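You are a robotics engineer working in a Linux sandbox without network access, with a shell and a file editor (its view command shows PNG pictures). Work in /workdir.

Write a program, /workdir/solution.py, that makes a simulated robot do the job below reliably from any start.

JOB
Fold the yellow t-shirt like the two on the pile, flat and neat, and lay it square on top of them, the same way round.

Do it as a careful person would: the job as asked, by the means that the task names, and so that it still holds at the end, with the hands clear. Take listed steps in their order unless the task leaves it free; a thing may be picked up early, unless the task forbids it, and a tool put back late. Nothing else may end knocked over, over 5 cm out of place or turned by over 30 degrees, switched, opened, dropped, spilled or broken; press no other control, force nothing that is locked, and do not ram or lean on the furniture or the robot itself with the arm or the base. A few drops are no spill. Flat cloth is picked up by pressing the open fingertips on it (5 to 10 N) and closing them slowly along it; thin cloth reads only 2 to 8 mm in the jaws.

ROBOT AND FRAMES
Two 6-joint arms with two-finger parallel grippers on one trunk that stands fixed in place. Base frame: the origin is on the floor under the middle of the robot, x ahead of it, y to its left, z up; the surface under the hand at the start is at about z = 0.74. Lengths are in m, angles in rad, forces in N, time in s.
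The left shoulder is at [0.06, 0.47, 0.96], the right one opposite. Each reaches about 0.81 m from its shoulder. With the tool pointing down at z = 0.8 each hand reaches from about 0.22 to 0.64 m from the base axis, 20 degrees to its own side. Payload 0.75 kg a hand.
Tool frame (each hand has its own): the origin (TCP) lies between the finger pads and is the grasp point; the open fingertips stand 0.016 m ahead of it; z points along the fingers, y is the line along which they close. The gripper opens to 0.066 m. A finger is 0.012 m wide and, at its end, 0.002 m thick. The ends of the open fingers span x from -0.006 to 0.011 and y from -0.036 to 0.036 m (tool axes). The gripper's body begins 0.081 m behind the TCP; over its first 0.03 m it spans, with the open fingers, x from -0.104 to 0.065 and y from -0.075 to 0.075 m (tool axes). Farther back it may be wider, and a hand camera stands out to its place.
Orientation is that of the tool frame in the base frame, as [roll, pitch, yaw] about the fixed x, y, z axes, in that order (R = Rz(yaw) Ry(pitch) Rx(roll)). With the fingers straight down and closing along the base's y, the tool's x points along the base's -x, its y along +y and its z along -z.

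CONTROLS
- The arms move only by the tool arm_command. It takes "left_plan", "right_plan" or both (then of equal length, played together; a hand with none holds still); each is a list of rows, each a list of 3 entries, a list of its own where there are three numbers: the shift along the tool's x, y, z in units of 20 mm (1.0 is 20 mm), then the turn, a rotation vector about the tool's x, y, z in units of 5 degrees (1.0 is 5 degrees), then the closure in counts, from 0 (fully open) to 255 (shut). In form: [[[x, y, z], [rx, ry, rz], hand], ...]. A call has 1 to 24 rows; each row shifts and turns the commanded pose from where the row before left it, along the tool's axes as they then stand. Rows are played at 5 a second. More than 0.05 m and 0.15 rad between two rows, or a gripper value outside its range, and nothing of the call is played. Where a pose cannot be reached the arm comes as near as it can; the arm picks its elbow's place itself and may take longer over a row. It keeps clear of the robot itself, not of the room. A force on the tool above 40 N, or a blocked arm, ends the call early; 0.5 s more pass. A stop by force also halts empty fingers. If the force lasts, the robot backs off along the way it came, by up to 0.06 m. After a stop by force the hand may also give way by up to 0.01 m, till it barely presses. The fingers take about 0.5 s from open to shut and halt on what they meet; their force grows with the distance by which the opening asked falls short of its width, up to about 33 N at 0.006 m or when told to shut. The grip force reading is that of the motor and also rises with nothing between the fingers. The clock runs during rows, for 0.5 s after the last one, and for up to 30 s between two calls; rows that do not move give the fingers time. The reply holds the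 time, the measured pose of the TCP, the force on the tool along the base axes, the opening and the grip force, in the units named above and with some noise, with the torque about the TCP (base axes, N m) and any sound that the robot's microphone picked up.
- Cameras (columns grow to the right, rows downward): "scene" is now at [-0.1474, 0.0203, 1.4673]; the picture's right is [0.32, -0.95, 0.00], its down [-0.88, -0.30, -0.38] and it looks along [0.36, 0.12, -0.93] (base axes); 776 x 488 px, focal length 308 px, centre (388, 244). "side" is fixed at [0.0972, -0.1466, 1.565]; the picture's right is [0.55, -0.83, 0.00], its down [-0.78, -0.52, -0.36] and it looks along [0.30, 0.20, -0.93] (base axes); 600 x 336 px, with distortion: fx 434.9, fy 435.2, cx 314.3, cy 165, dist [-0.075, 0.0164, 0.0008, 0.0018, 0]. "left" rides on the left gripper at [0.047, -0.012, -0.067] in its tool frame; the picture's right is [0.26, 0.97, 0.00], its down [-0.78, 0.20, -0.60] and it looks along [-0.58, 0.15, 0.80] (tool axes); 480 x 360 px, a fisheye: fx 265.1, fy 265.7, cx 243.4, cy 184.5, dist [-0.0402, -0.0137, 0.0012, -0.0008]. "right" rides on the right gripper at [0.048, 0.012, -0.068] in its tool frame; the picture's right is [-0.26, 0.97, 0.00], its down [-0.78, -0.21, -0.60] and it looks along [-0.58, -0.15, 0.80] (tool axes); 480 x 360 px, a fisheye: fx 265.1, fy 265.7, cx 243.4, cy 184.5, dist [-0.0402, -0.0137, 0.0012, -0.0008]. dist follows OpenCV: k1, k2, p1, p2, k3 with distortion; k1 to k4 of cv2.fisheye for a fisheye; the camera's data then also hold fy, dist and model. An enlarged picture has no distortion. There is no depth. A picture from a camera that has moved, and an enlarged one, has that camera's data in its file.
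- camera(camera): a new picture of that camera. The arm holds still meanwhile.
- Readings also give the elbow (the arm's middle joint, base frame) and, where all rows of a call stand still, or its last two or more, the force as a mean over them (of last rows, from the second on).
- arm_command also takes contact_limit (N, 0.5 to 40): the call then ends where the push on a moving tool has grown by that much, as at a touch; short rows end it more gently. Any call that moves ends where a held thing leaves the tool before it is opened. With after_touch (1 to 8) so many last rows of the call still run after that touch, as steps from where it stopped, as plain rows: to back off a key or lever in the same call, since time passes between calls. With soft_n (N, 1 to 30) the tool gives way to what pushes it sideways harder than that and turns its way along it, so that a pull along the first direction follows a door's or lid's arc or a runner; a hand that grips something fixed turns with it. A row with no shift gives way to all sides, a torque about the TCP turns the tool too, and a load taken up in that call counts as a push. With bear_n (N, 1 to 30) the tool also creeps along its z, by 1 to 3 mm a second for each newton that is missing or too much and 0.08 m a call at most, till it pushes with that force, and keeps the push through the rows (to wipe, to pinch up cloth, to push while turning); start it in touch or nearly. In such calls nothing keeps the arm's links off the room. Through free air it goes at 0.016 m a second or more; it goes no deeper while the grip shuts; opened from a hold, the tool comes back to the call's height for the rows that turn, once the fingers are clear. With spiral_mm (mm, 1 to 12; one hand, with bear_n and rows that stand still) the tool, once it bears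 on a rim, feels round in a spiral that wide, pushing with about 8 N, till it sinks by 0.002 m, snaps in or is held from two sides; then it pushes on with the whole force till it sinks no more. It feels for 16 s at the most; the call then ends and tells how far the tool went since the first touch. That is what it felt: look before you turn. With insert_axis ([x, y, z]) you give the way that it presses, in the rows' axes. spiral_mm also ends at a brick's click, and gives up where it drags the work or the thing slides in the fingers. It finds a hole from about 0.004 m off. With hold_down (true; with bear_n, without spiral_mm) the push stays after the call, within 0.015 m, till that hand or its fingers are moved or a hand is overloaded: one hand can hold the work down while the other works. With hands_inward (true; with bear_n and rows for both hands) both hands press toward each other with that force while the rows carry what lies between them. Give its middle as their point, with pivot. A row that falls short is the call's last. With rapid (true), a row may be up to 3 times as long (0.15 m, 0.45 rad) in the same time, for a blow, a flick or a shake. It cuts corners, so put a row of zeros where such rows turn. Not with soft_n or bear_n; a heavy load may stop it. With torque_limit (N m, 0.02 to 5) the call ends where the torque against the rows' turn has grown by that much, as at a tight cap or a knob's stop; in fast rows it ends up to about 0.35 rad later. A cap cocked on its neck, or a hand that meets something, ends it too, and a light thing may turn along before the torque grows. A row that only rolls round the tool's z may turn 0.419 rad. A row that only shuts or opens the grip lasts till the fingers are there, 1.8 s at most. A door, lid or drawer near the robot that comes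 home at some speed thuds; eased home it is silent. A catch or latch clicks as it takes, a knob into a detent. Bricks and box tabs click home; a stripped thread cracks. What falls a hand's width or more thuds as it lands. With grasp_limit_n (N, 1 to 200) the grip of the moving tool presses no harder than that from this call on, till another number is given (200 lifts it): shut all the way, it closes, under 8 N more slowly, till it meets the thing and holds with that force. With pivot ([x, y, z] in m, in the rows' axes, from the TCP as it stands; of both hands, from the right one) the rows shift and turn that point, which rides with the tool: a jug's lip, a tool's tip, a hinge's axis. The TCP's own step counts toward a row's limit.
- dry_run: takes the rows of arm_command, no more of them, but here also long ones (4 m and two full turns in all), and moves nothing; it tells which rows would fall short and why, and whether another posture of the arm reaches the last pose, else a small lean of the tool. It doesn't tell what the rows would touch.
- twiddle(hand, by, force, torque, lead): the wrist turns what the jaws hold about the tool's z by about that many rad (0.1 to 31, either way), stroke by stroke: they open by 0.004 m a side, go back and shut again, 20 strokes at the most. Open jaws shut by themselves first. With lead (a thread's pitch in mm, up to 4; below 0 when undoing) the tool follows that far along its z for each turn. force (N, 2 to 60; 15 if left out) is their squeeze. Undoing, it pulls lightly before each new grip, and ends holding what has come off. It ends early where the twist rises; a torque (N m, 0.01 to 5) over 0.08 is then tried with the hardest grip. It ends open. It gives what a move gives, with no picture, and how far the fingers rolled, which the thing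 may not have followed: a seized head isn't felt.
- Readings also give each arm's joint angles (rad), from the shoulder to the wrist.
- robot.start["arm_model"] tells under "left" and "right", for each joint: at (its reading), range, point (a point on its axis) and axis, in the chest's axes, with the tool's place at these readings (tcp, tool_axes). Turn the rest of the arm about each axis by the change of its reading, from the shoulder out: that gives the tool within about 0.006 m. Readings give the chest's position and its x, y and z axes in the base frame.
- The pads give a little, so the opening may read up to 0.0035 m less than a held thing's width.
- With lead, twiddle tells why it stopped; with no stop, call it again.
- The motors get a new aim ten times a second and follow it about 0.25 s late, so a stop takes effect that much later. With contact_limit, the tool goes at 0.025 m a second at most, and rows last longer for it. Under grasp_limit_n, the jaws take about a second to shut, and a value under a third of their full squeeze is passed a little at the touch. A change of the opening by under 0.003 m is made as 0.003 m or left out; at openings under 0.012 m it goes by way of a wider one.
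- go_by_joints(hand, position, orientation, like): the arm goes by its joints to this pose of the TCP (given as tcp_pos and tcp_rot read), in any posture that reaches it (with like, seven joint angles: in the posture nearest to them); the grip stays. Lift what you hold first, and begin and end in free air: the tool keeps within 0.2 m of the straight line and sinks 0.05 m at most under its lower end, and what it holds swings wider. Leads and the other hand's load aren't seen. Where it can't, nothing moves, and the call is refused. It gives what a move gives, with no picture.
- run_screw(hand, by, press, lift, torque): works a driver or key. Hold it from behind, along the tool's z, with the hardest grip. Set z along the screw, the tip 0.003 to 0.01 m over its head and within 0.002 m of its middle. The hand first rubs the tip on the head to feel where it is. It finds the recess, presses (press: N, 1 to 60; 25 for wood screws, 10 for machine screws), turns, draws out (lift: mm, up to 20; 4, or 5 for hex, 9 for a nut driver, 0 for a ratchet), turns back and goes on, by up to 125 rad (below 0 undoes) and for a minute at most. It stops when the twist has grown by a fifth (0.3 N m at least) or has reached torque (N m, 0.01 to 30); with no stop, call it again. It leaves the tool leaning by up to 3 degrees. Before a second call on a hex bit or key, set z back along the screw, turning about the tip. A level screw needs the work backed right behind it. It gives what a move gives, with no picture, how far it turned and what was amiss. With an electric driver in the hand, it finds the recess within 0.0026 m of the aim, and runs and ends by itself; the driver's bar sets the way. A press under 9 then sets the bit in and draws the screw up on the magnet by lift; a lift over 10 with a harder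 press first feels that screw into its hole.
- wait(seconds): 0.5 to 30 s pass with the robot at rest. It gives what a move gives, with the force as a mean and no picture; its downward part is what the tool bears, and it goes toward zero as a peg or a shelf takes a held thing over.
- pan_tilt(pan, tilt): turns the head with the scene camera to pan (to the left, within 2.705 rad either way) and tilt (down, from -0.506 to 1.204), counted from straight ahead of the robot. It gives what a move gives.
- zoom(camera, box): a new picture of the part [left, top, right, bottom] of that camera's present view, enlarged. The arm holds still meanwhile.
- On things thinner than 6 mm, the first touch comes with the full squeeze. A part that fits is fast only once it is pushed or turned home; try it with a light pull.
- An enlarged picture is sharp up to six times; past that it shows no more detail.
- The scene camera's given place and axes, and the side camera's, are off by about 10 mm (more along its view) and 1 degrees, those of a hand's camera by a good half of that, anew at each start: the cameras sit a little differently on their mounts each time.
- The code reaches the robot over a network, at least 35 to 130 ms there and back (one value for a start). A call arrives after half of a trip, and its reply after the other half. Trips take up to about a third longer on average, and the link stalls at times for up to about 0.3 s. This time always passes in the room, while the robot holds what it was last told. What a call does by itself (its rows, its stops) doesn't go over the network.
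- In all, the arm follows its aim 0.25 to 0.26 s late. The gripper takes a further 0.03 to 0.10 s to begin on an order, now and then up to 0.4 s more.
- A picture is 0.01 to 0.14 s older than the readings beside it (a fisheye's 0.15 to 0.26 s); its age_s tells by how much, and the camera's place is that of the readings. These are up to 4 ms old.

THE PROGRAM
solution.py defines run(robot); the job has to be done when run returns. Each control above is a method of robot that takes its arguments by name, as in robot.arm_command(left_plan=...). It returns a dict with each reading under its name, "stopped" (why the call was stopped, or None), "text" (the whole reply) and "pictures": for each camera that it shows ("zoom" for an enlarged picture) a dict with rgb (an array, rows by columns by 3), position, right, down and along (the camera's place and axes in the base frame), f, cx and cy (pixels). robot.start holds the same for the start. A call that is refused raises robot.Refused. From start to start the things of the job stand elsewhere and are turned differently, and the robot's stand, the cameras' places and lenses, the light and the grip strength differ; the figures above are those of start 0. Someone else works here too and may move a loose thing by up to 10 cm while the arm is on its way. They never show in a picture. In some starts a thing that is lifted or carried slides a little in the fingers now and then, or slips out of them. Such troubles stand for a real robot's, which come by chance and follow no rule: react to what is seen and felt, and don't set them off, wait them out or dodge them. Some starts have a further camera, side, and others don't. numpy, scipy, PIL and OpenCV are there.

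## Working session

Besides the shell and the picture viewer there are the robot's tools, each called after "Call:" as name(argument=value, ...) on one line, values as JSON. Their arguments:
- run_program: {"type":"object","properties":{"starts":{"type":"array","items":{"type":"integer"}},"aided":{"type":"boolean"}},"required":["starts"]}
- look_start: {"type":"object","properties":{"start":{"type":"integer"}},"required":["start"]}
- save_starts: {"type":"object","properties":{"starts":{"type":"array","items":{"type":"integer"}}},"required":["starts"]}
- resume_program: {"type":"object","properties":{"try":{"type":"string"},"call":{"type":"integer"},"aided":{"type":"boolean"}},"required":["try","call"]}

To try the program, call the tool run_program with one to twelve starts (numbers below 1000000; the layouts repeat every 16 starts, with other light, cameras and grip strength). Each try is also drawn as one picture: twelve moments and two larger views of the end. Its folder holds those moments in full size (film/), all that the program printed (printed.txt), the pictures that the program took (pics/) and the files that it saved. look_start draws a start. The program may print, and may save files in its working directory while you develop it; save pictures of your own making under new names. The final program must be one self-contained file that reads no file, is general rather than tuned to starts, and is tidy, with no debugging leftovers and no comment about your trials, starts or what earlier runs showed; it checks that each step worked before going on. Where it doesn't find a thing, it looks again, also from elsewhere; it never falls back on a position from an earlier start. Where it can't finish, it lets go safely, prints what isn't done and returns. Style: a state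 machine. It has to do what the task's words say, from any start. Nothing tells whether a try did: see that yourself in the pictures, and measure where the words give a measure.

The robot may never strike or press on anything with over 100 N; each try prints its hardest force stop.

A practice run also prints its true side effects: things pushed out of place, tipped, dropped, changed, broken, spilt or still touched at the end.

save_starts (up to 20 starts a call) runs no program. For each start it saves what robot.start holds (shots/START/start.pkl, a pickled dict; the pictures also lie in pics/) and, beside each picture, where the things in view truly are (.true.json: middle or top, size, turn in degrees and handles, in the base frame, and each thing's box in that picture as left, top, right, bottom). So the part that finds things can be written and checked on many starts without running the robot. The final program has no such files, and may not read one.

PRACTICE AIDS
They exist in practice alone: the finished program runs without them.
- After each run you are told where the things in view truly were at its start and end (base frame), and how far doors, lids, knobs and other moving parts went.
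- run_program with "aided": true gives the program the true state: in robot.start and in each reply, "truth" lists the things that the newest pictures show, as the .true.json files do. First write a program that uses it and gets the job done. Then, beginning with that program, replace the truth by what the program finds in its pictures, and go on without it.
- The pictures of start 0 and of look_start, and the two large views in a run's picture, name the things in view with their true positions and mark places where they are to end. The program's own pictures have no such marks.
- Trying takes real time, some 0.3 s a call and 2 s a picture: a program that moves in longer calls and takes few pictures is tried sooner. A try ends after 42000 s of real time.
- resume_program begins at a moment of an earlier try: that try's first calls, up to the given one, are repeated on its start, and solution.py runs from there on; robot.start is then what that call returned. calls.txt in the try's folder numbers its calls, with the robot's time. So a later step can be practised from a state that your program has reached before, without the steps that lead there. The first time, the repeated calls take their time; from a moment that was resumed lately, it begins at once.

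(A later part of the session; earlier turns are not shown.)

```bash
cd /workdir; cat dev/src/f_machine.py
```

```text
# ---------------------------------------------------------------- the job

PARKED = {"left": Waypoint(at([0.24, 0.5], 0.27), tool_rotation(-0.7, 0.3)),
          "right": Waypoint(at([0.24, -0.5], 0.27), tool_rotation(0.7, 0.3))}
HEAD_POSES = ((0.0, 0.85), (0.0, 1.0), (-0.25, 0.9), (0.25, 0.9))
PRESS_FORCE, PRESS_DEPTHS = 12.0, (0.006, 0.011)  # how hard a pinching hand presses, and how far under the table it aims
RETRY_ROLLS = (0.0, 0.06, -0.06, 0.11)          # a pinch misses where the hand leans, so that one finger stays in the air
SLEEVE_SPAN = 0.39
PILE_ROOM = 0.025                               # that the fingers need beside the pile
STRIP_WIDTHS = (0.144, 0.182)                   # between which a good strip's width lies
# How far the hands pitch inward for a strip's width: that keeps its tucked sides from swinging out.
TOE_IN = ((0.147, 0.17), (0.15, 0.6))
SIZE_TOLERANCE, STICKING_TOLERANCE = 0.025, 0.015
MOST_FAILURES, MOST_OPENINGS, MOST_TUCKS, MOST_PUSHES = 8, 8, 3, 3


def letting_go(tip, way, sweep=0.025, opening=0.022):
    """Waypoints that open the fingers a little, stroke the pinched edge flat along way, and rise."""
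    return [Waypoint(tip + np.r_[way * sweep * share, rise], None, opening)
            for share, rise in ((0.15, 0.0), (0.45, 0.0), (0.8, 0.0), (1.0, 0.01), (1.0, 0.04), (1.0, 0.08))]


class Folder:
    """The state machine: each state is a method that returns the next one."""

    def __init__(self, robot):
        self.robot = robot
        self.arms = Arms(robot)
        self.head_poses = itertools.cycle(HEAD_POSES)
        self.overview = self.correction = self.table = None
        self.pile = self.home = None            # the pile, and where it stood before it was slid
        self.shirt = self.frame = self.collar = self.open_sides = self.width = None
        self.spot = self.span = self.side = self.rots = None    # how the hands lay what they hold
        self.lookout = self.assess              # the state that looks again after a failure
        self.failures = self.openings = self.tucks = self.pushes = 0
        self.stacked, self.undone = False, "the shirt is not folded"

    # ------------------------------------------------------------ looking

    def zoom(self, corners):
        """An enlarged picture that holds these points."""
        view = View(self.overview, self.correction)
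        pixels = view.pixel(corners)
        limit = np.array(view.rgb.shape[1::-1]) - 1
        box = np.r_[np.clip(pixels.min(0), 0, limit - 20), np.clip(pixels.max(0), 20, limit)]
        picture = self.robot.zoom(camera="scene", box=[int(edge) for edge in box])["pictures"]["zoom"]
        return View(picture, self.correction)

    def zoom_on(self, centre, half, height=0.0):
        return self.zoom([at(centre + half * np.array([i, j]), height) for i in (-1, 1) for j in (-1, 1)])

    def zoom_on_table(self):
        return self.zoom([at([x, y], 0.0) for x, y in ((0.35, 0.66), (0.35, -0.66), (0.12, 0.0), (1.0, 0.0))])

    def park(self, hands=HANDS, opening=0.032):
        tips = {hand: self.arms.aim[hand].tip for hand in hands}
        for hand in filter(self.arms.is_twisted, hands):
            self.lift(max(tips[hand][2] - TABLE_Z, 0.17), [hand])
            self.arms.go_by_joints(hand, PARKED[hand])
            tips[hand] = PARKED[hand].tip
        self.arms.move({hand: [Waypoint(at(tip, max(tip[2] - TABLE_Z, 0.1))), PARKED[hand]._replace(opening=opening)]
                        for hand, tip in tips.items()})

    def pile_in(self, wide):
        rough = find_pile(wide, [0.5, 0.0], 0.65, 0.003)
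        return rough and find_pile(self.zoom_on(rough.frame.origin, 0.16, 0.03), rough.frame.origin, 0.17, 0.00125)

    def see_pile(self, wide):
        pile = self.pile_in(wide)
        if not pile:
            raise NotFound("the pile is not in view")
        self.pile = pile

    def look(self, height=0.004):
        """Takes the hands out of the way and finds the shirt anew."""
        self.park()
        wide = self.zoom_on_table()
        outline = Shirt(Plan(wide, [0.5, 0.0], 0.65, 0.004, height)).outline
        centre, half = (outline.min(0) + outline.max(0)) / 2, np.ptp(outline, axis=0).max() / 2 + 0.05
        self.shirt = Shirt(Plan(self.zoom_on(centre, half - 0.02, height), centre, half, 0.00125, height))
        show(self)  #D
        return wide

    def see_packet(self):
        """The folded shirt as it lies on the pile."""
        self.look(PILE_HEIGHT + PACKET_HEIGHT / 2)
        return Box(true_outline(self.shirt.plan, self.shirt.outline, PACKET_HEIGHT), self.pile.frame.v)

    def sight_fingertips(self, wide, clearance, x, half):
        """Shows both shut hands to the camera against bare table, near x and half to each side."""
        middles = np.array([[x + dx, y] for dx in np.arange(0, 0.11, 0.02) for y in (0.03, 0.07, -0.02, -0.07, -0.12)])
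        tips = np.array([[at(middle + [0, side * half], 0.12) for side in SIDES] for middle in middles])
        bare = np.minimum(clearance(wide.place(wide.pixel(tips), 0.0)).min(1), 0.06)
        reach = np.min([best_margin(hand, tips[:, i, :2], 0.0) for i, hand in enumerate(HANDS)], 0)
        tips = tips[(bare + np.minimum(reach - 0.02, 0) * 10).argmax()]
        self.arms.move({hand: [Waypoint(tip, tool_rotation(-side * 1.25, 0.6), 0.0)]
                        for hand, side, tip in zip(HANDS, SIDES, tips)})
        view = self.zoom_on(tips.mean(0)[:2], half + 0.1, 0.12)
        pixels = {hand: find_fingertip(view, self.arms.measured(hand)) for hand in HANDS}
        return [(hand, self.arms.measured(hand).tip, view.picture, pixel)
                for hand, pixel in pixels.items() if pixel is not None]

    # ------------------------------------------------------------ handling

    def for_both(self, grips):
        """Two grips, each given to the hand that is better placed for it."""
        choices = [dict(zip(HANDS, order)) for order in (grips, grips[::-1])]
        choices = [c for c in choices if (c["left"].meet - c["right"].meet)[1] > -0.03]
        rated = [(choose_postures(choice, self.pile), choice) for choice in choices]
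        rated = [(cost_of(postures.values()), choice) for postures, choice in rated if postures]
        if not rated:
            raise OutOfReach("the shirt lies out of reach")
        return min(rated, key=lambda item: item[0])[1]

    def pinch(self, grips):
        """Pinches up the cloth, after a last look that it still lies there."""
        chosen = choose_postures(grips, self.pile)
        if not chosen:
            raise OutOfReach("the shirt lies out of reach")
        log("   pinch", *[f"{h} meet {grips[h].meet} place {p.place} cost {p.cost:.2f} fingers {p.rot.apply(UP)} y {p.rot.apply([0, 1, 0])}" for h, p in chosen.items()])  #D
        self.arms.move({hand: [Waypoint(at(place, 0.09), rot, grips[hand].width), Waypoint(at(place, 0.045), rot)]
                        for hand, (_, place, rot) in chosen.items()})
        centre, half = self.shirt.plan.centre, self.shirt.plan.count * self.shirt.plan.cell
        if self.shirt.has_moved(Plan(self.zoom_on(centre, half), centre, half, 0.002, 0.004)):
            raise StepFailed("the shirt was moved")
        drift = {hand: 0.7 * self.arms.lag(hand)[:2] for hand in grips}
        strokes = {}
        for retry, roll in enumerate(RETRY_ROLLS):
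            shifts = {hand: retry * grip.step - drift[hand] for hand, grip in grips.items()
                      if not self.arms.holds(hand, grip.least)}
            if not shifts:
                break
            if retry:
                log("   RETRY", list(shifts))  #D
                turns = {hand: Rotation.from_rotvec(np.r_[left_of(grips[hand].across), 0.0] * roll) for hand in shifts}
                self.press({hand: strokes[hand][::-1] for hand in shifts}, 0.016)
                self.arms.move({hand: [Waypoint(None, turns[hand] * chosen[hand].rot, grips[hand].width)] for hand in shifts})
            self.touch_down({hand: at(chosen[hand].place + shift, grips[hand].width / 2 * np.sin(grips[hand].roll))
                             for hand, shift in shifts.items()})
            log("   roll", *[f"{h} {np.degrees(self.arms.measured(h).rot.apply([0, 1, 0])[2] * np.sign(self.arms.measured(h).rot.apply([0, 1, 0])[:2] @ grips[h].across)):.1f} T{self.arms.reading[h + '_ft_torque']}" for h in shifts])  #D
            strokes = {hand: self.shutting(hand, grips[hand].meet + shift, grips[hand].roll) for hand, shift in shifts.items()}
            self.press(strokes, 0.03)
        self.check_hold(grips)

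    def touch_down(self, tips):
        """Lowers open fingers to the table in small steps, each hand until it bears on it."""
        for rises in ((0.02, 0.012, 0.007), (0.002,), (-0.002,)):
            with contextlib.suppress(StepFailed):
                self.arms.move({hand: [Waypoint(tip + rise * UP) for rise in rises] for hand, tip in tips.items()})
            tips = {hand: tip for hand, tip in tips.items() if self.arms.lag(hand)[2] < 0.009 and self.arms.bearing(hand) < 9}

    def shutting(self, hand, meet, roll):
        """Waypoints that press the touching fingertips down, the less far the stiffer the arm, and shut them toward meet."""
        start, _, opening = self.arms.aim[hand]
        depth = np.clip(PRESS_FORCE * max(self.arms.lag(hand)[2], 0.003) / max(self.arms.bearing(hand), 1), *PRESS_DEPTHS)
        level, sinking = self.arms.height(hand) - depth, opening / 2 * np.sin(roll) - 0.003
        log(f"   depth {hand} {depth:.4f}")  #D
        return [Waypoint(at(start[:2] + (meet - start[:2]) * share, level - sinking * share), None, opening * (1 - share))
                for share in (0.0, 0.0, 0.0, 0.2, 0.4, 0.6, 0.8, 1.0)]

    def press(self, strokes, height):
        """Plays strokes along the table, more lightly where the force gets too high, and rises."""
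        for relief in (0.0, 0.003, 0.006):
            with contextlib.suppress(StepFailed):
                return self.arms.move({hand: [point._replace(tip=point.tip + relief * UP) for point in stroke]
                                       + [Waypoint(at(stroke[-1].tip, height))] for hand, stroke in strokes.items()})
        raise StepFailed("the fingers could not be pressed on the cloth")

    def check_hold(self, hands=HANDS):
        for hand in hands:
            if not self.arms.holds(hand):
                raise StepFailed(f"the {hand} hand holds no cloth")

    def lift(self, height, hands=HANDS):
        self.arms.move({hand: [Waypoint(at(self.arms.aim[hand].tip, height))] for hand in hands})

    def let_go(self, ways, **how):
        self.arms.move({hand: letting_go(self.arms.aim[hand].tip, way, **how) for hand, way in ways.items()})

    def carry(self, path, hands=HANDS):
        """The hands, their span apart across the spot's axis, go through (v, height) along it."""
        spot, routes = self.spot, {}
        for (hand, side), own in zip(sides_for(spot.v).items(), SIDES):
            rot = tool_rotation(angle_of(-side * spot.u) + own * 0.17, 0.35)
            routes[hand] = [Waypoint(at(spot.world([side * self.span / 2, v]), height), rot) for v, height in path]
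        self.arms.move({hand: routes[hand] for hand in hands})

    def along_crease(self, path, speed=0.24):
        """The hands at the crease's ends go through (u, height), each given for both or for each of them."""
        routes = {}
        for i, (hand, end) in enumerate(zip(self.rots, (-1, 1))):
            v = CREASE_MIDDLE + end * self.span / 2
            own = [[np.broadcast_to(value, 2)[i] for value in point] for point in path]
            routes[hand] = [Waypoint(at(self.spot.world([self.side * u, v]), height), self.rots[hand]) for u, height in own]
        self.arms.move(routes, speed)
        self.check_hold()

    def let_go_crease(self):
        self.let_go({hand: unit(end * self.spot.v + 1.5 * self.side * self.spot.u) for hand, end in zip(self.rots, (-1, 1))})

    def hold_fold(self, frame, path, speed=0.24, slope=0.0):
        """The hands at the fold go through (v, height) in a frame; slope is how much too high the left one runs."""
        turn = Rotation.from_rotvec(UP * wrap(angle_of(frame.v) - angle_of(self.frame.v)))
        routes = {}
        for (hand, side), own in zip(sides_for(frame.v).items(), SIDES):
            tips = [at(frame.world([side * self.span / 2, v]), height - own * slope / 2) for v, height in path]
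            routes[hand] = [Waypoint(tip, swung(hand, tip, turn * self.rots[hand])) for tip in tips]
        self.arms.move(routes, speed)

    def push_pile(self, goal):
        """Slides the pile sideways to a goal frame with the open fingertips of the nearer hand, low on its side."""
        frame = self.pile.frame
        side = np.sign(frame.local(goal.origin)[0])
        hand = nearer_hand(frame.origin)

        def beside(frame, gap, height):
            return at(frame.world([-side * (self.pile.size[0] / 2 + 0.004 + gap), 0.0]), height)

        ahead = azimuth(hand, beside(frame, 0.0, 0.0))
        halfway = tool_rotation(ahead + wrap(angle_of(side * frame.u) - ahead) / 2, 0.5)
        first, last = (tool_rotation(angle_of(side * each.u), 0.5) for each in (frame, goal))
        self.pushes += 1
        self.arms.move({hand: [Waypoint(beside(frame, 0.05, 0.2), halfway, 0.06), Waypoint(beside(frame, 0.05, 0.11), first),
                               Waypoint(beside(frame, 0.05, 0.02))]})
        self.arms.move({hand: [Waypoint(beside(frame, 0.04, 0.007))] + [Waypoint(beside(goal, 0.0, 0.007), last)] * 2}, 0.08)
        self.arms.move({hand: [Waypoint(beside(goal, 0.04, 0.025)), Waypoint(beside(goal, 0.05, 0.11)),
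                               Waypoint(beside(goal, 0.05, 0.2), halfway)]})
        self.pile.frame = goal

    # ------------------------------------------------------------ states: opening the shirt

    def survey(self):
        """Finds the table, then sets the camera right by where it sees the fingertips."""
        pan, tilt = next(self.head_poses)
        self.robot.pan_tilt(pan=pan, tilt=tilt)
        self.park(opening=0.0)
        self.overview = self.robot.camera(camera="scene")["pictures"]["scene"]
        self.correction = np.zeros(6)
        wide = self.zoom_on_table()
        plan = Plan(wide, [0.5, 0.0], 0.65, 0.004, 0.0)
        pile = find_pile(wide, [0.5, 0.0], 0.65, 0.003)
        if not pile:
            raise NotFound("the pile is not in view")
        table = find_table(plan, pile.frame.origin)
        room = plan.cell * ndimage.distance_transform_edt(plan.fill(table) & (yellow_mask(plan) + blue_mask(plan) == 0))
        sightings = []
        for x, half in ((0.52, 0.11), (0.36, 0.13), (0.45, 0.09), (0.3, 0.1)):
            sightings += self.sight_fingertips(wide, lambda xy: plan.read(room, xy), x, half)
            solution = solve_camera(sightings)
            if solution:
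                self.correction, offsets = solution
                self.arms.shift_readings(offsets)
< truncated lines 253-355 >
...hem_hand):
        frame, grips = self.frame, {}
        for hand, end in ((collar_hand, -1), (hem_hand, 1)):
            v = self.shirt.end_edge(frame, end, side * 0.04) - end * 0.035
            place = frame.world([side * (self.shirt.side_edge(frame, side, v, v)[0] - 0.025), v])
            grips[hand] = loose_grip(place, frame.v, -side * frame.u)
        return grips

    def take_lengthwise(self, sides, grips_for, spot_for):
        """Pinches both ends of the side that suits the hands best; tells whether there was a way to do so."""
        options = []
        for side, hands in itertools.product(sides, (HANDS, HANDS[::-1])):
            grips = grips_for(side, *hands)
            postures = choose_postures(grips, self.pile)
            if postures and (grips["left"].meet - grips["right"].meet)[1] > -0.1:
                spot, cost = spot_for(self.table, self.pile, side, *hands)
                log("   option", side, hands[0], f"{cost_of(postures.values()):.2f} {cost:.2f}", spot.origin, spot.v)  #D
                if spot.v @ self.frame.v > 0:
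                    options.append((cost_of(postures.values()) + 10 * cost, side, grips, spot))
        if options:
            _, self.side, grips, self.spot = min(options, key=lambda option: option[0])
            self.pinch(grips)
            turn = Rotation.from_rotvec(UP * wrap(angle_of(self.spot.v) - angle_of(self.frame.v)))
            self.rots = {hand: turn * self.arms.aim[hand].rot for hand in grips}
            self.lookout = self.assess
        return bool(options)

    def hang_by_crease(self):
        """Takes the shirt at both ends of the line along which one side is to be folded under."""
        for slack in (CREASE_SLACK, 1.0, 1.5):
            if self.take_lengthwise(self.open_sides, functools.partial(self.crease_grips, slack), strip_spot):
                return self.stretch_crease
        return self.choose_opening if self.open_sides == SIDES else self.assess

    def stretch_crease(self):
        """Lets the shirt hang from the crease and draws that taut."""
        self.span = CREASE_SPAN
        self.lift(0.08)
        self.along_crease([(0.04, 0.2), TUCK[0]])
        while self.arms.span() > self.span - 0.014 and self.span < LENGTH - 0.02:
            self.span += 0.014
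            self.along_crease(TUCK[:1])
        log("   span", self.arms.span(), "asked", self.span)  #D
        return self.tuck_sides

    def tuck_sides(self):
        """Lays the far side down, the body over it, and the held side under the body."""
        self.along_crease([(u, height + TUCK_EXTRA) for u, height in TUCK[1:TUCK_TURN]]
                          + [(u + TUCK_EXTRA, height) for u, height in TUCK[TUCK_TURN:]], 0.18)
        self.lookout, self.tucks = self.check_strip, self.tucks + 1
        self.let_go_crease()
        return self.check_strip

    def check_strip(self):
        """Measures the strip; a crooked one is tucked anew."""
        self.see_pile(self.look(0.008))
        box = Box(self.shirt.outline, self.spot.v)
        self.frame = Frame(box.frame.world([0.0, box.frame.local(box.outline)[:, 1].min()]), box.frame.v)
        self.width, length = box.size
        edges = np.array([self.shirt.side_edge(self.frame, side, 0.06, LENGTH - 0.04) for side in SIDES])
        log("   strip", box.size, self.frame.origin, self.frame.v, "ends", *[f"{self.shirt.end_edge(self.frame, e, 0.0):.3f}" for e in (-1, 1)])  #D
        for edge in edges: log("   edge", (1000 * edge[::3]).round())  #D
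        collar = self.shirt.collar(self.frame); log("   strip collar", collar.score, self.frame.local(collar.frame.origin), "print", self.frame.local(self.shirt.print_centre))  #D
        if length < LENGTH - 0.05 or self.width > 2 * HALF_WIDTH - 0.05 or not self.shirt.shows_print:
            self.lookout = self.assess
            return self.assess
        bumps = max(from_line(edge).max() for edge in edges)
        off_middle = abs(self.frame.local(self.shirt.print_centre)[0] - PRINT_OFFSET)
        log(f"   bumps {bumps:.3f} off middle {off_middle:.3f}")  #D
        taper = np.ptp(edges.sum(0)); log(f"   taper {taper:.3f}")  #D
        is_good = (STRIP_WIDTHS[0] < self.width < STRIP_WIDTHS[1] and np.ptp(edges.sum(0)) < 0.035
                   and bumps < 0.015 and off_middle < 0.025)
        is_good = is_good and self.tucks >= globals().get("FORCE_TUCKS", 0)  #D
        if not is_good and self.tucks < MOST_TUCKS:
            return self.hang_by_edge
        return self.fetch_pile if fetching_shift(self.table, self.pile).any() else self.take_strip

    def hang_by_edge(self):
        """Takes a crooked strip at both ends of one long edge; where it cannot, the strip stays as it is."""
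        if self.take_lengthwise(SIDES, self.edge_grips, unfolding_spot):
            return self.unfold_side
        self.tucks = MOST_TUCKS
        return self.check_strip

    def unfold_side(self):
        """Lets the strip hang from its edge, so that the other side falls open, and lays it down so."""
        self.span = self.arms.span() + 0.03
        self.lift(0.08)
        self.along_crease([(-0.04, 0.22), UNFOLD[0]])
        self.along_crease(UNFOLD[1:], 0.18)
        self.let_go_crease()
        return self.check_side

    def check_side(self):
        """Sees whether that side lies open, with a straight edge and the collar in its place."""
        self.see_pile(self.look())
        side, frame = -self.side, Box(self.shirt.outline, self.spot.v).frame
        hem = self.shirt.end_edge(frame, 1, 0.0)
        edge = self.shirt.side_edge(frame, side, hem - 0.16, hem - 0.04)
        self.frame = Frame(frame.world([side * (np.median(edge) - HALF_WIDTH), hem - LENGTH]), frame.v)
        self.collar, score = self.shirt.collar(self.frame)
        log("   side", (1000 * edge).round(), "collar", score, self.frame.local(self.collar.origin), "area", self.shirt.area)  #D
        if score > 0.005 and self.shirt.shows_print and np.ptp(edge) < 0.025:
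            self.open_sides = [side]
            return self.hang_by_crease
        return self.assess

    # ------------------------------------------------------------ states: stacking

    def fetch_pile(self):
        """Slides the pile to where both hands reach over it."""
        if self.pushes >= MOST_PUSHES:
            self.undone = "the pile could not be brought within reach, so the shirt is not on it"
            return self.finish
        self.home = self.home or self.pile.frame
        self.push_pile(Frame(self.pile.frame.origin + fetching_shift(self.table, self.pile), self.pile.frame.v))
        return self.check_strip

    def take_strip(self):
        """Takes the strip by both sides at half its length."""
        frame, grips = self.frame, {}
        for hand, side in sides_for(frame.v).items():
            edge = self.shirt.side_edge(frame, side, HALF_LENGTH - 0.01, HALF_LENGTH + 0.01).mean()
            grips[hand] = fold_grip(frame.world([side * (edge - 0.023), HALF_LENGTH]), frame.v, -side * frame.u)
        self.pinch(grips)
        self.span = np.linalg.norm(grips["left"].meet - grips["right"].meet) + 0.012
        toe_in = -np.r_[frame.v, 0.0] * np.interp(self.width, *TOE_IN)
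        self.rots = {hand: Rotation.from_rotvec(side * toe_in) * self.arms.aim[hand].rot
                     for hand, side in sides_for(frame.v).items()}
        return self.lay_on_pile

    def lay_on_pile(self):
        """Lifts the strip, so that it hangs folded in half, and lays it on the pile, collar first."""
        self.lookout = self.assess
        self.hold_fold(self.frame, [(HALF_LENGTH, 0.15), (HALF_LENGTH, 0.27)])
        keep(self.zoom_on(self.frame.world([0, .2]), 0.14, 0.17).rgb, "packet")  #D
        seen = self.pile_in(self.zoom_on_table())
        if seen and np.abs(seen.size - self.pile.size).max() < 0.01 and seen.frame.v @ self.pile.frame.v > 0.8:
            log("   pile again", seen.frame.origin - self.pile.frame.origin)  #D
            if np.linalg.norm(seen.frame.origin - self.pile.frame.origin) > 0.015:
                self.pile = seen
        pile, path = self.pile.frame, [(v, PILE_HEIGHT + height) for v, height in STACK]
        self.hold_fold(pile, path[:STACK_TOUCH])
        keep(self.zoom_on(pile.origin, 0.16, 0.15).rgb, "over"); dump("over", (self.zoom_on(pile.origin, 0.18, 0.1).picture, {h: tuple(self.arms.measured(h)) for h in HANDS}))  #D
        self.check_hold()
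        try:
            self.hold_fold(pile, path[STACK_TOUCH:], 0.15, self.arms.height("left") - self.arms.height("right"))
        except StepFailed:
            if min(map(self.arms.height, HANDS)) > PILE_HEIGHT + 0.07:
                raise
        keep(self.zoom_on(pile.origin, 0.15, 0.06).rgb, "laid")  #D
        self.lookout = self.check_pile
        self.let_go({hand: side * pile.u for hand, side in sides_for(pile.v).items()}, sweep=0.045, opening=0.03)
        return self.flatten

    def flatten(self):
        """Pats down the ridge that the two grips have left along the fold."""
        self.see_packet(); dump("unpatted", self.shirt.plan.view.picture)  #D
        frame, hand = self.pile.frame, nearer_hand(self.pile.frame.origin)
        side = sides_for(frame.v)[hand]
        self.park(set(HANDS) - {hand})
        rot = tool_rotation(angle_of(-side * frame.u), STEEPEST_PITCH)
        pats = [[Waypoint(at(frame.world([side * u, RIDGE]), PILE_HEIGHT + height), rot) for height in (0.07, 0.009, 0.009, 0.07)]
                for u in (0.06, -0.06, -0.025, 0.025)]
        self.arms.move({hand: [Waypoint(pats[0][0].tip + 0.05 * UP, rot)]})
        self.arms.move({hand: sum(pats, [])}, 0.12)
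        return self.check_pile

    def check_pile(self):
        """Measures the folded shirt against the pile."""
        packet, pile = self.see_packet(), self.pile
        low, high = extent_of(packet.outline, pile.frame) - extent_of(pile.outline, pile.frame)
        sticking_out = -depth_in(packet.corners(), packet.outline).min()
        log("   result size", high - low, "low", low, "high", high, "turn", np.degrees(wrap(angle_of(packet.frame.v) - angle_of(pile.frame.v))).round(), f"out {sticking_out:.3f}")  #D
        log_packet(self)  #D
        self.stacked, self.undone = True, None
        if np.abs([low, high, high - low]).max() > SIZE_TOLERANCE:
            self.undone = "the folded shirt does not lie square on the pile"
        if sticking_out > STICKING_TOLERANCE or not self.shirt.shows_print:
            self.undone = "the shirt on the pile is not folded neatly"
        return self.finish

    def finish(self):
        """Takes the hands away, once the pile stands where it stood."""
        self.lookout = self.finish
        if self.home:
            self.pushes = 0
            return self.return_pile
        self.park()
        return None

    def return_pile(self):
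        """Slides the pile back, and again while it is seen beside its place."""
        home, self.home = self.home, None
        self.push_pile(home)
        if self.stacked:
            self.pile.frame = self.see_packet().frame
        else:
            self.see_pile(self.look())
        across, along = np.abs(self.pile.frame.local(home.origin))
        log("   home", self.pile.frame.local(home.origin), np.degrees(wrap(angle_of(home.v) - angle_of(self.pile.frame.v))))  #D
        if across > max(0.025, along) and self.pushes < MOST_PUSHES:
            self.home = home
            return self.return_pile
        if np.hypot(across, along) > 0.05:
            self.undone = self.undone or "the pile is not back in its place"
        return self.finish

    # ------------------------------------------------------------ states: when a step has failed

    def draw_in(self):
        """Lifts the shirt with one hand, by an end that this hand reaches well."""
        options = []
        for end, hand in itertools.product(self.shirt.outline[::8], HANDS):
            grip = edge_grip(end, self.shirt.way_out(end), 0.022)
            for posture in postures_for(hand, grip, self.pile)[:1]:
                options.append((posture.cost - 15 * np.linalg.norm(end - self.shirt.centre), hand, grip))
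        if not options:
            self.undone = "the shirt lies beyond the reach of both hands"
            return self.finish
        _, hand, grip = min(options, key=lambda option: option[0])
        self.lookout = self.assess
        self.pinch({hand: grip})
        self.lift(0.15, [hand])
        return self.recover

    def recover(self):
        """Lays down slack what hangs from the hands, drawn out over the table; one hand, unless they stand abreast."""
        hanging = [hand for hand in HANDS if self.arms.holds(hand) and self.arms.height(hand) > 0.1]
        if not hanging or not self.pile:
            return self.release
        self.spot = opening_spot(self.table, self.pile, SLEEVE_SPAN)
        ahead, abreast, _ = self.arms.aim["left"].tip - self.arms.aim["right"].tip
        if len(hanging) == 2 and abreast > abs(ahead):
            self.span = self.arms.span() - 0.04
            self.carry([(-0.27, 0.32), (-0.22, 0.2), (-0.06, 0.025)])
        else:
            holder = max(hanging, key=lambda hand: self.arms.aim[hand].tip[0])
            self.park(set(HANDS) - {holder})
            for span, place in ((-0.15, (-0.1, 0.36)), (SLEEVE_SPAN, (-0.06, 0.025))):
                self.span = span
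                self.carry([place], [holder])
        return self.release

    def release(self):
        """Opens both hands, takes them away, and looks again unless too much has failed."""
        for hand, side in zip(HANDS, SIDES):
            tip = self.arms.aim[hand].tip + [0.0, 0.025 * side, 0.03]
            with contextlib.suppress(StepFailed):
                self.arms.move({hand: [Waypoint(None, None, 0.032), Waypoint(tip), Waypoint(at(tip, max(tip[2] - TABLE_Z, 0.15)))]})
        for hand in HANDS:
            self.arms.go_by_joints(hand, PARKED[hand])
        if self.failures >= MOST_FAILURES:
            return self.finish
        return self.lookout if self.table is not None else self.survey

    def run(self):
        state = self.survey
        state = getattr(self, 'first', state)  #D
        while state and self.failures < MOST_FAILURES + 3:
            try:
                checkpoint(self, state)  #D
                state = state()
            except (StepFailed, self.robot.Refused) as failure:
                log("   FAILED", failure)  #D
                print(f"{state.__name__} failed: {failure}")
                self.failures += 1
                if isinstance(failure, NotFound):
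                    self.table = None
                if isinstance(failure, OutOfReach) and self.failures < MOST_FAILURES:
                    state = self.draw_in
                else:
                    state = self.release if state == self.recover else self.recover
        print(f"Not done: {self.undone}." if self.undone else "The shirt lies folded on the pile.")


def run(robot):
    Folder(robot).run()
```

```bash
cd /workdir; sed -n 250,358p dev/src/f_machine.py
```

```text
            if solution:
                self.correction, offsets = solution
                self.arms.shift_readings(offsets)
                corners = wide.pixel([at(corner, 0.0) for corner in table])
                self.table = View(wide.picture, self.correction).place(corners, 0.0)
                return self.lookout
        raise NotFound("the fingertips were not seen clearly")

    def assess(self):
        """Sees whether the shirt lies open and face up, with its hem and collar free."""
        self.see_pile(self.look())
        hem = self.shirt.match(HEM_PATTERN)
        log(f"   hem {hem.score:.2f} area {self.shirt.area:.3f} print", self.shirt.shows_print, "frame", hem.frame.origin, hem.frame.v)  #D
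        self.frame = hem.frame if hem.score > 0.7 and self.shirt.area > 0.048 else None
        if self.frame:
            collar = self.shirt.collar(hem.frame)
            log(f"   collar {collar.score:.4f} at", hem.frame.local(collar.frame.origin), collar.frame.v)  #D
            self.collar, self.open_sides = collar.frame, SIDES
            if collar.score > 0.005 and self.shirt.shows_print and self.shirt.area > 0.06:
                return self.hang_by_crease
        return self.choose_opening

    def choose_opening(self):
        """Chooses where to take a shirt that does not lie open."""
        self.openings += 1
        if self.openings > MOST_OPENINGS:
            self.undone = "the shirt could not be spread flat, so it is not folded"
            return self.finish
        has_sleeves = bool(self.shirt.sleeve_ends(self.frame))
        if self.frame and not (has_sleeves and self.shirt.shows_print):
            return self.hang_by_hem
        return self.hang_by_sleeves if has_sleeves else self.open_heap

    def open_heap(self):
        """Takes the shirt by its two far ends; of the nearer one, which is seen better, it takes less."""
        ends = self.shirt.far_ends()
        if depth_in(self.pile.corners(PILE_ROOM), [end for end, _ in ends]).max() > 0:
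            return self.draw_off_pile
        self.pinch(self.for_both([end_grip(end, out, depth) for (end, out), depth in zip(ends, (0.01, 0.015))]))
        return self.spread

    def draw_off_pile(self):
        """Drags a heap by its free end until the fingers have room between its other end and the pile."""
        end, out = max(self.shirt.far_ends(), key=lambda item: np.linalg.norm(item[0] - self.pile.frame.origin))
        hand, way = nearer_hand(end), unit(end - self.pile.frame.origin)
        self.pinch({hand: end_grip(end, out, 0.01)})
        self.arms.move({hand: [Waypoint(at(end + 0.08 * way, 0.02))]}, 0.12)
        self.let_go({hand: way})
        return self.assess

    def hang_by_sleeves(self):
        """Takes the shirt by the ends of its sleeves."""
        ends = self.shirt.sleeve_ends(self.frame)
        self.pinch(self.for_both([edge_grip(end, self.shirt.way_out(end), 0.022) for end in ends]))
        return self.spread

    def spread(self):
        """Draws the hands apart in the air; where the shirt is taut too soon, slack lets it fall open."""
        self.spot = opening_spot(self.table, self.pile, SLEEVE_SPAN)
        log("   spot", self.spot.origin, self.spot.v)  #D
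        self.span = np.clip(self.arms.span(), 0.24, SLEEVE_SPAN)
        self.lift(0.13)
        for _ in range(3):
            self.carry([(-0.25, 0.3), (-0.25, 0.34)])
            while self.span < SLEEVE_SPAN and self.arms.span() > self.span - 0.02:
                self.span = min(self.span + 0.03, SLEEVE_SPAN)
                self.carry([(-0.25, 0.34)])
            keep(self.zoom_on(self.spot.world([0, -0.25]), 0.25, 0.25).rgb, "hang"); log("   span", self.arms.span(), self.span)  #D
            self.check_hold()
            if self.arms.span() > SLEEVE_SPAN - 0.025:
                return self.lay_open
            self.span = 0.24
            self.carry([(-0.25, 0.4), (-0.2, 0.33), (-0.25, 0.4)])
        return self.recover

    def lay_open(self):
        """Lays the hanging shirt on its back, its collar away from the robot."""
        self.carry(LAY_OPEN)
        self.let_go({"left": self.spot.u, "right": -self.spot.u})
        return self.assess

    def hang_by_hem(self):
        """Hangs the shirt from the corners of its hem, so that its top unfolds, and lays it down again."""
        frame = self.frame
        self.pinch(self.for_both([edge_grip(frame.world([side * HEM_GRIP, LENGTH]), frame.v, 0.022) for side in SIDES]))
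        self.spot, self.span = hem_spot(self.table, self.pile), self.arms.span() + 0.004
        log("   spot", self.spot.origin, self.spot.v, self.span)  #D
        self.lift(0.1)
        self.carry([(0.2, 0.3), (0.12, 0.42)])
        keep(self.zoom_on(self.spot.world([0, 0.15]), 0.25, 0.25).rgb, "hang")  #D
        self.check_hold()
        self.carry([(-0.02, 0.41), (-0.02, 0.38), (0.035, 0.33), (LENGTH - 0.05, 0.04), (LENGTH - 0.02, 0.015)])
        self.let_go({hand: self.spot.v for hand in HANDS})
        return self.assess

    # ------------------------------------------------------------ states: folding the sides under

    def crease_grips(self, slack, side, collar_hand, hem_hand):
        grips = {}
        for hand, frame, end, station in ((collar_hand, self.collar, -1, 0.06), (hem_hand, self.frame, 1, LENGTH - 0.04)):
            u = side * np.clip(self.shirt.side_edge(frame, side, station, station)[0] - 0.014, 0.055, CREASE)
            place = frame.world([u, self.shirt.end_edge(frame, end, u) - end * 0.023])
            grips[hand] = crease_grip(place, -side * frame.u, -end * frame.v, slack)
        return grips

    def edge_grips(self, side, collar_hand, hem_hand):
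        frame, grips = self.frame, {}
        for hand, end in ((collar_hand, -1), (hem_hand, 1)):
            v = self.shirt.end_edge(frame, end, side * 0.04) - end * 0.035
```

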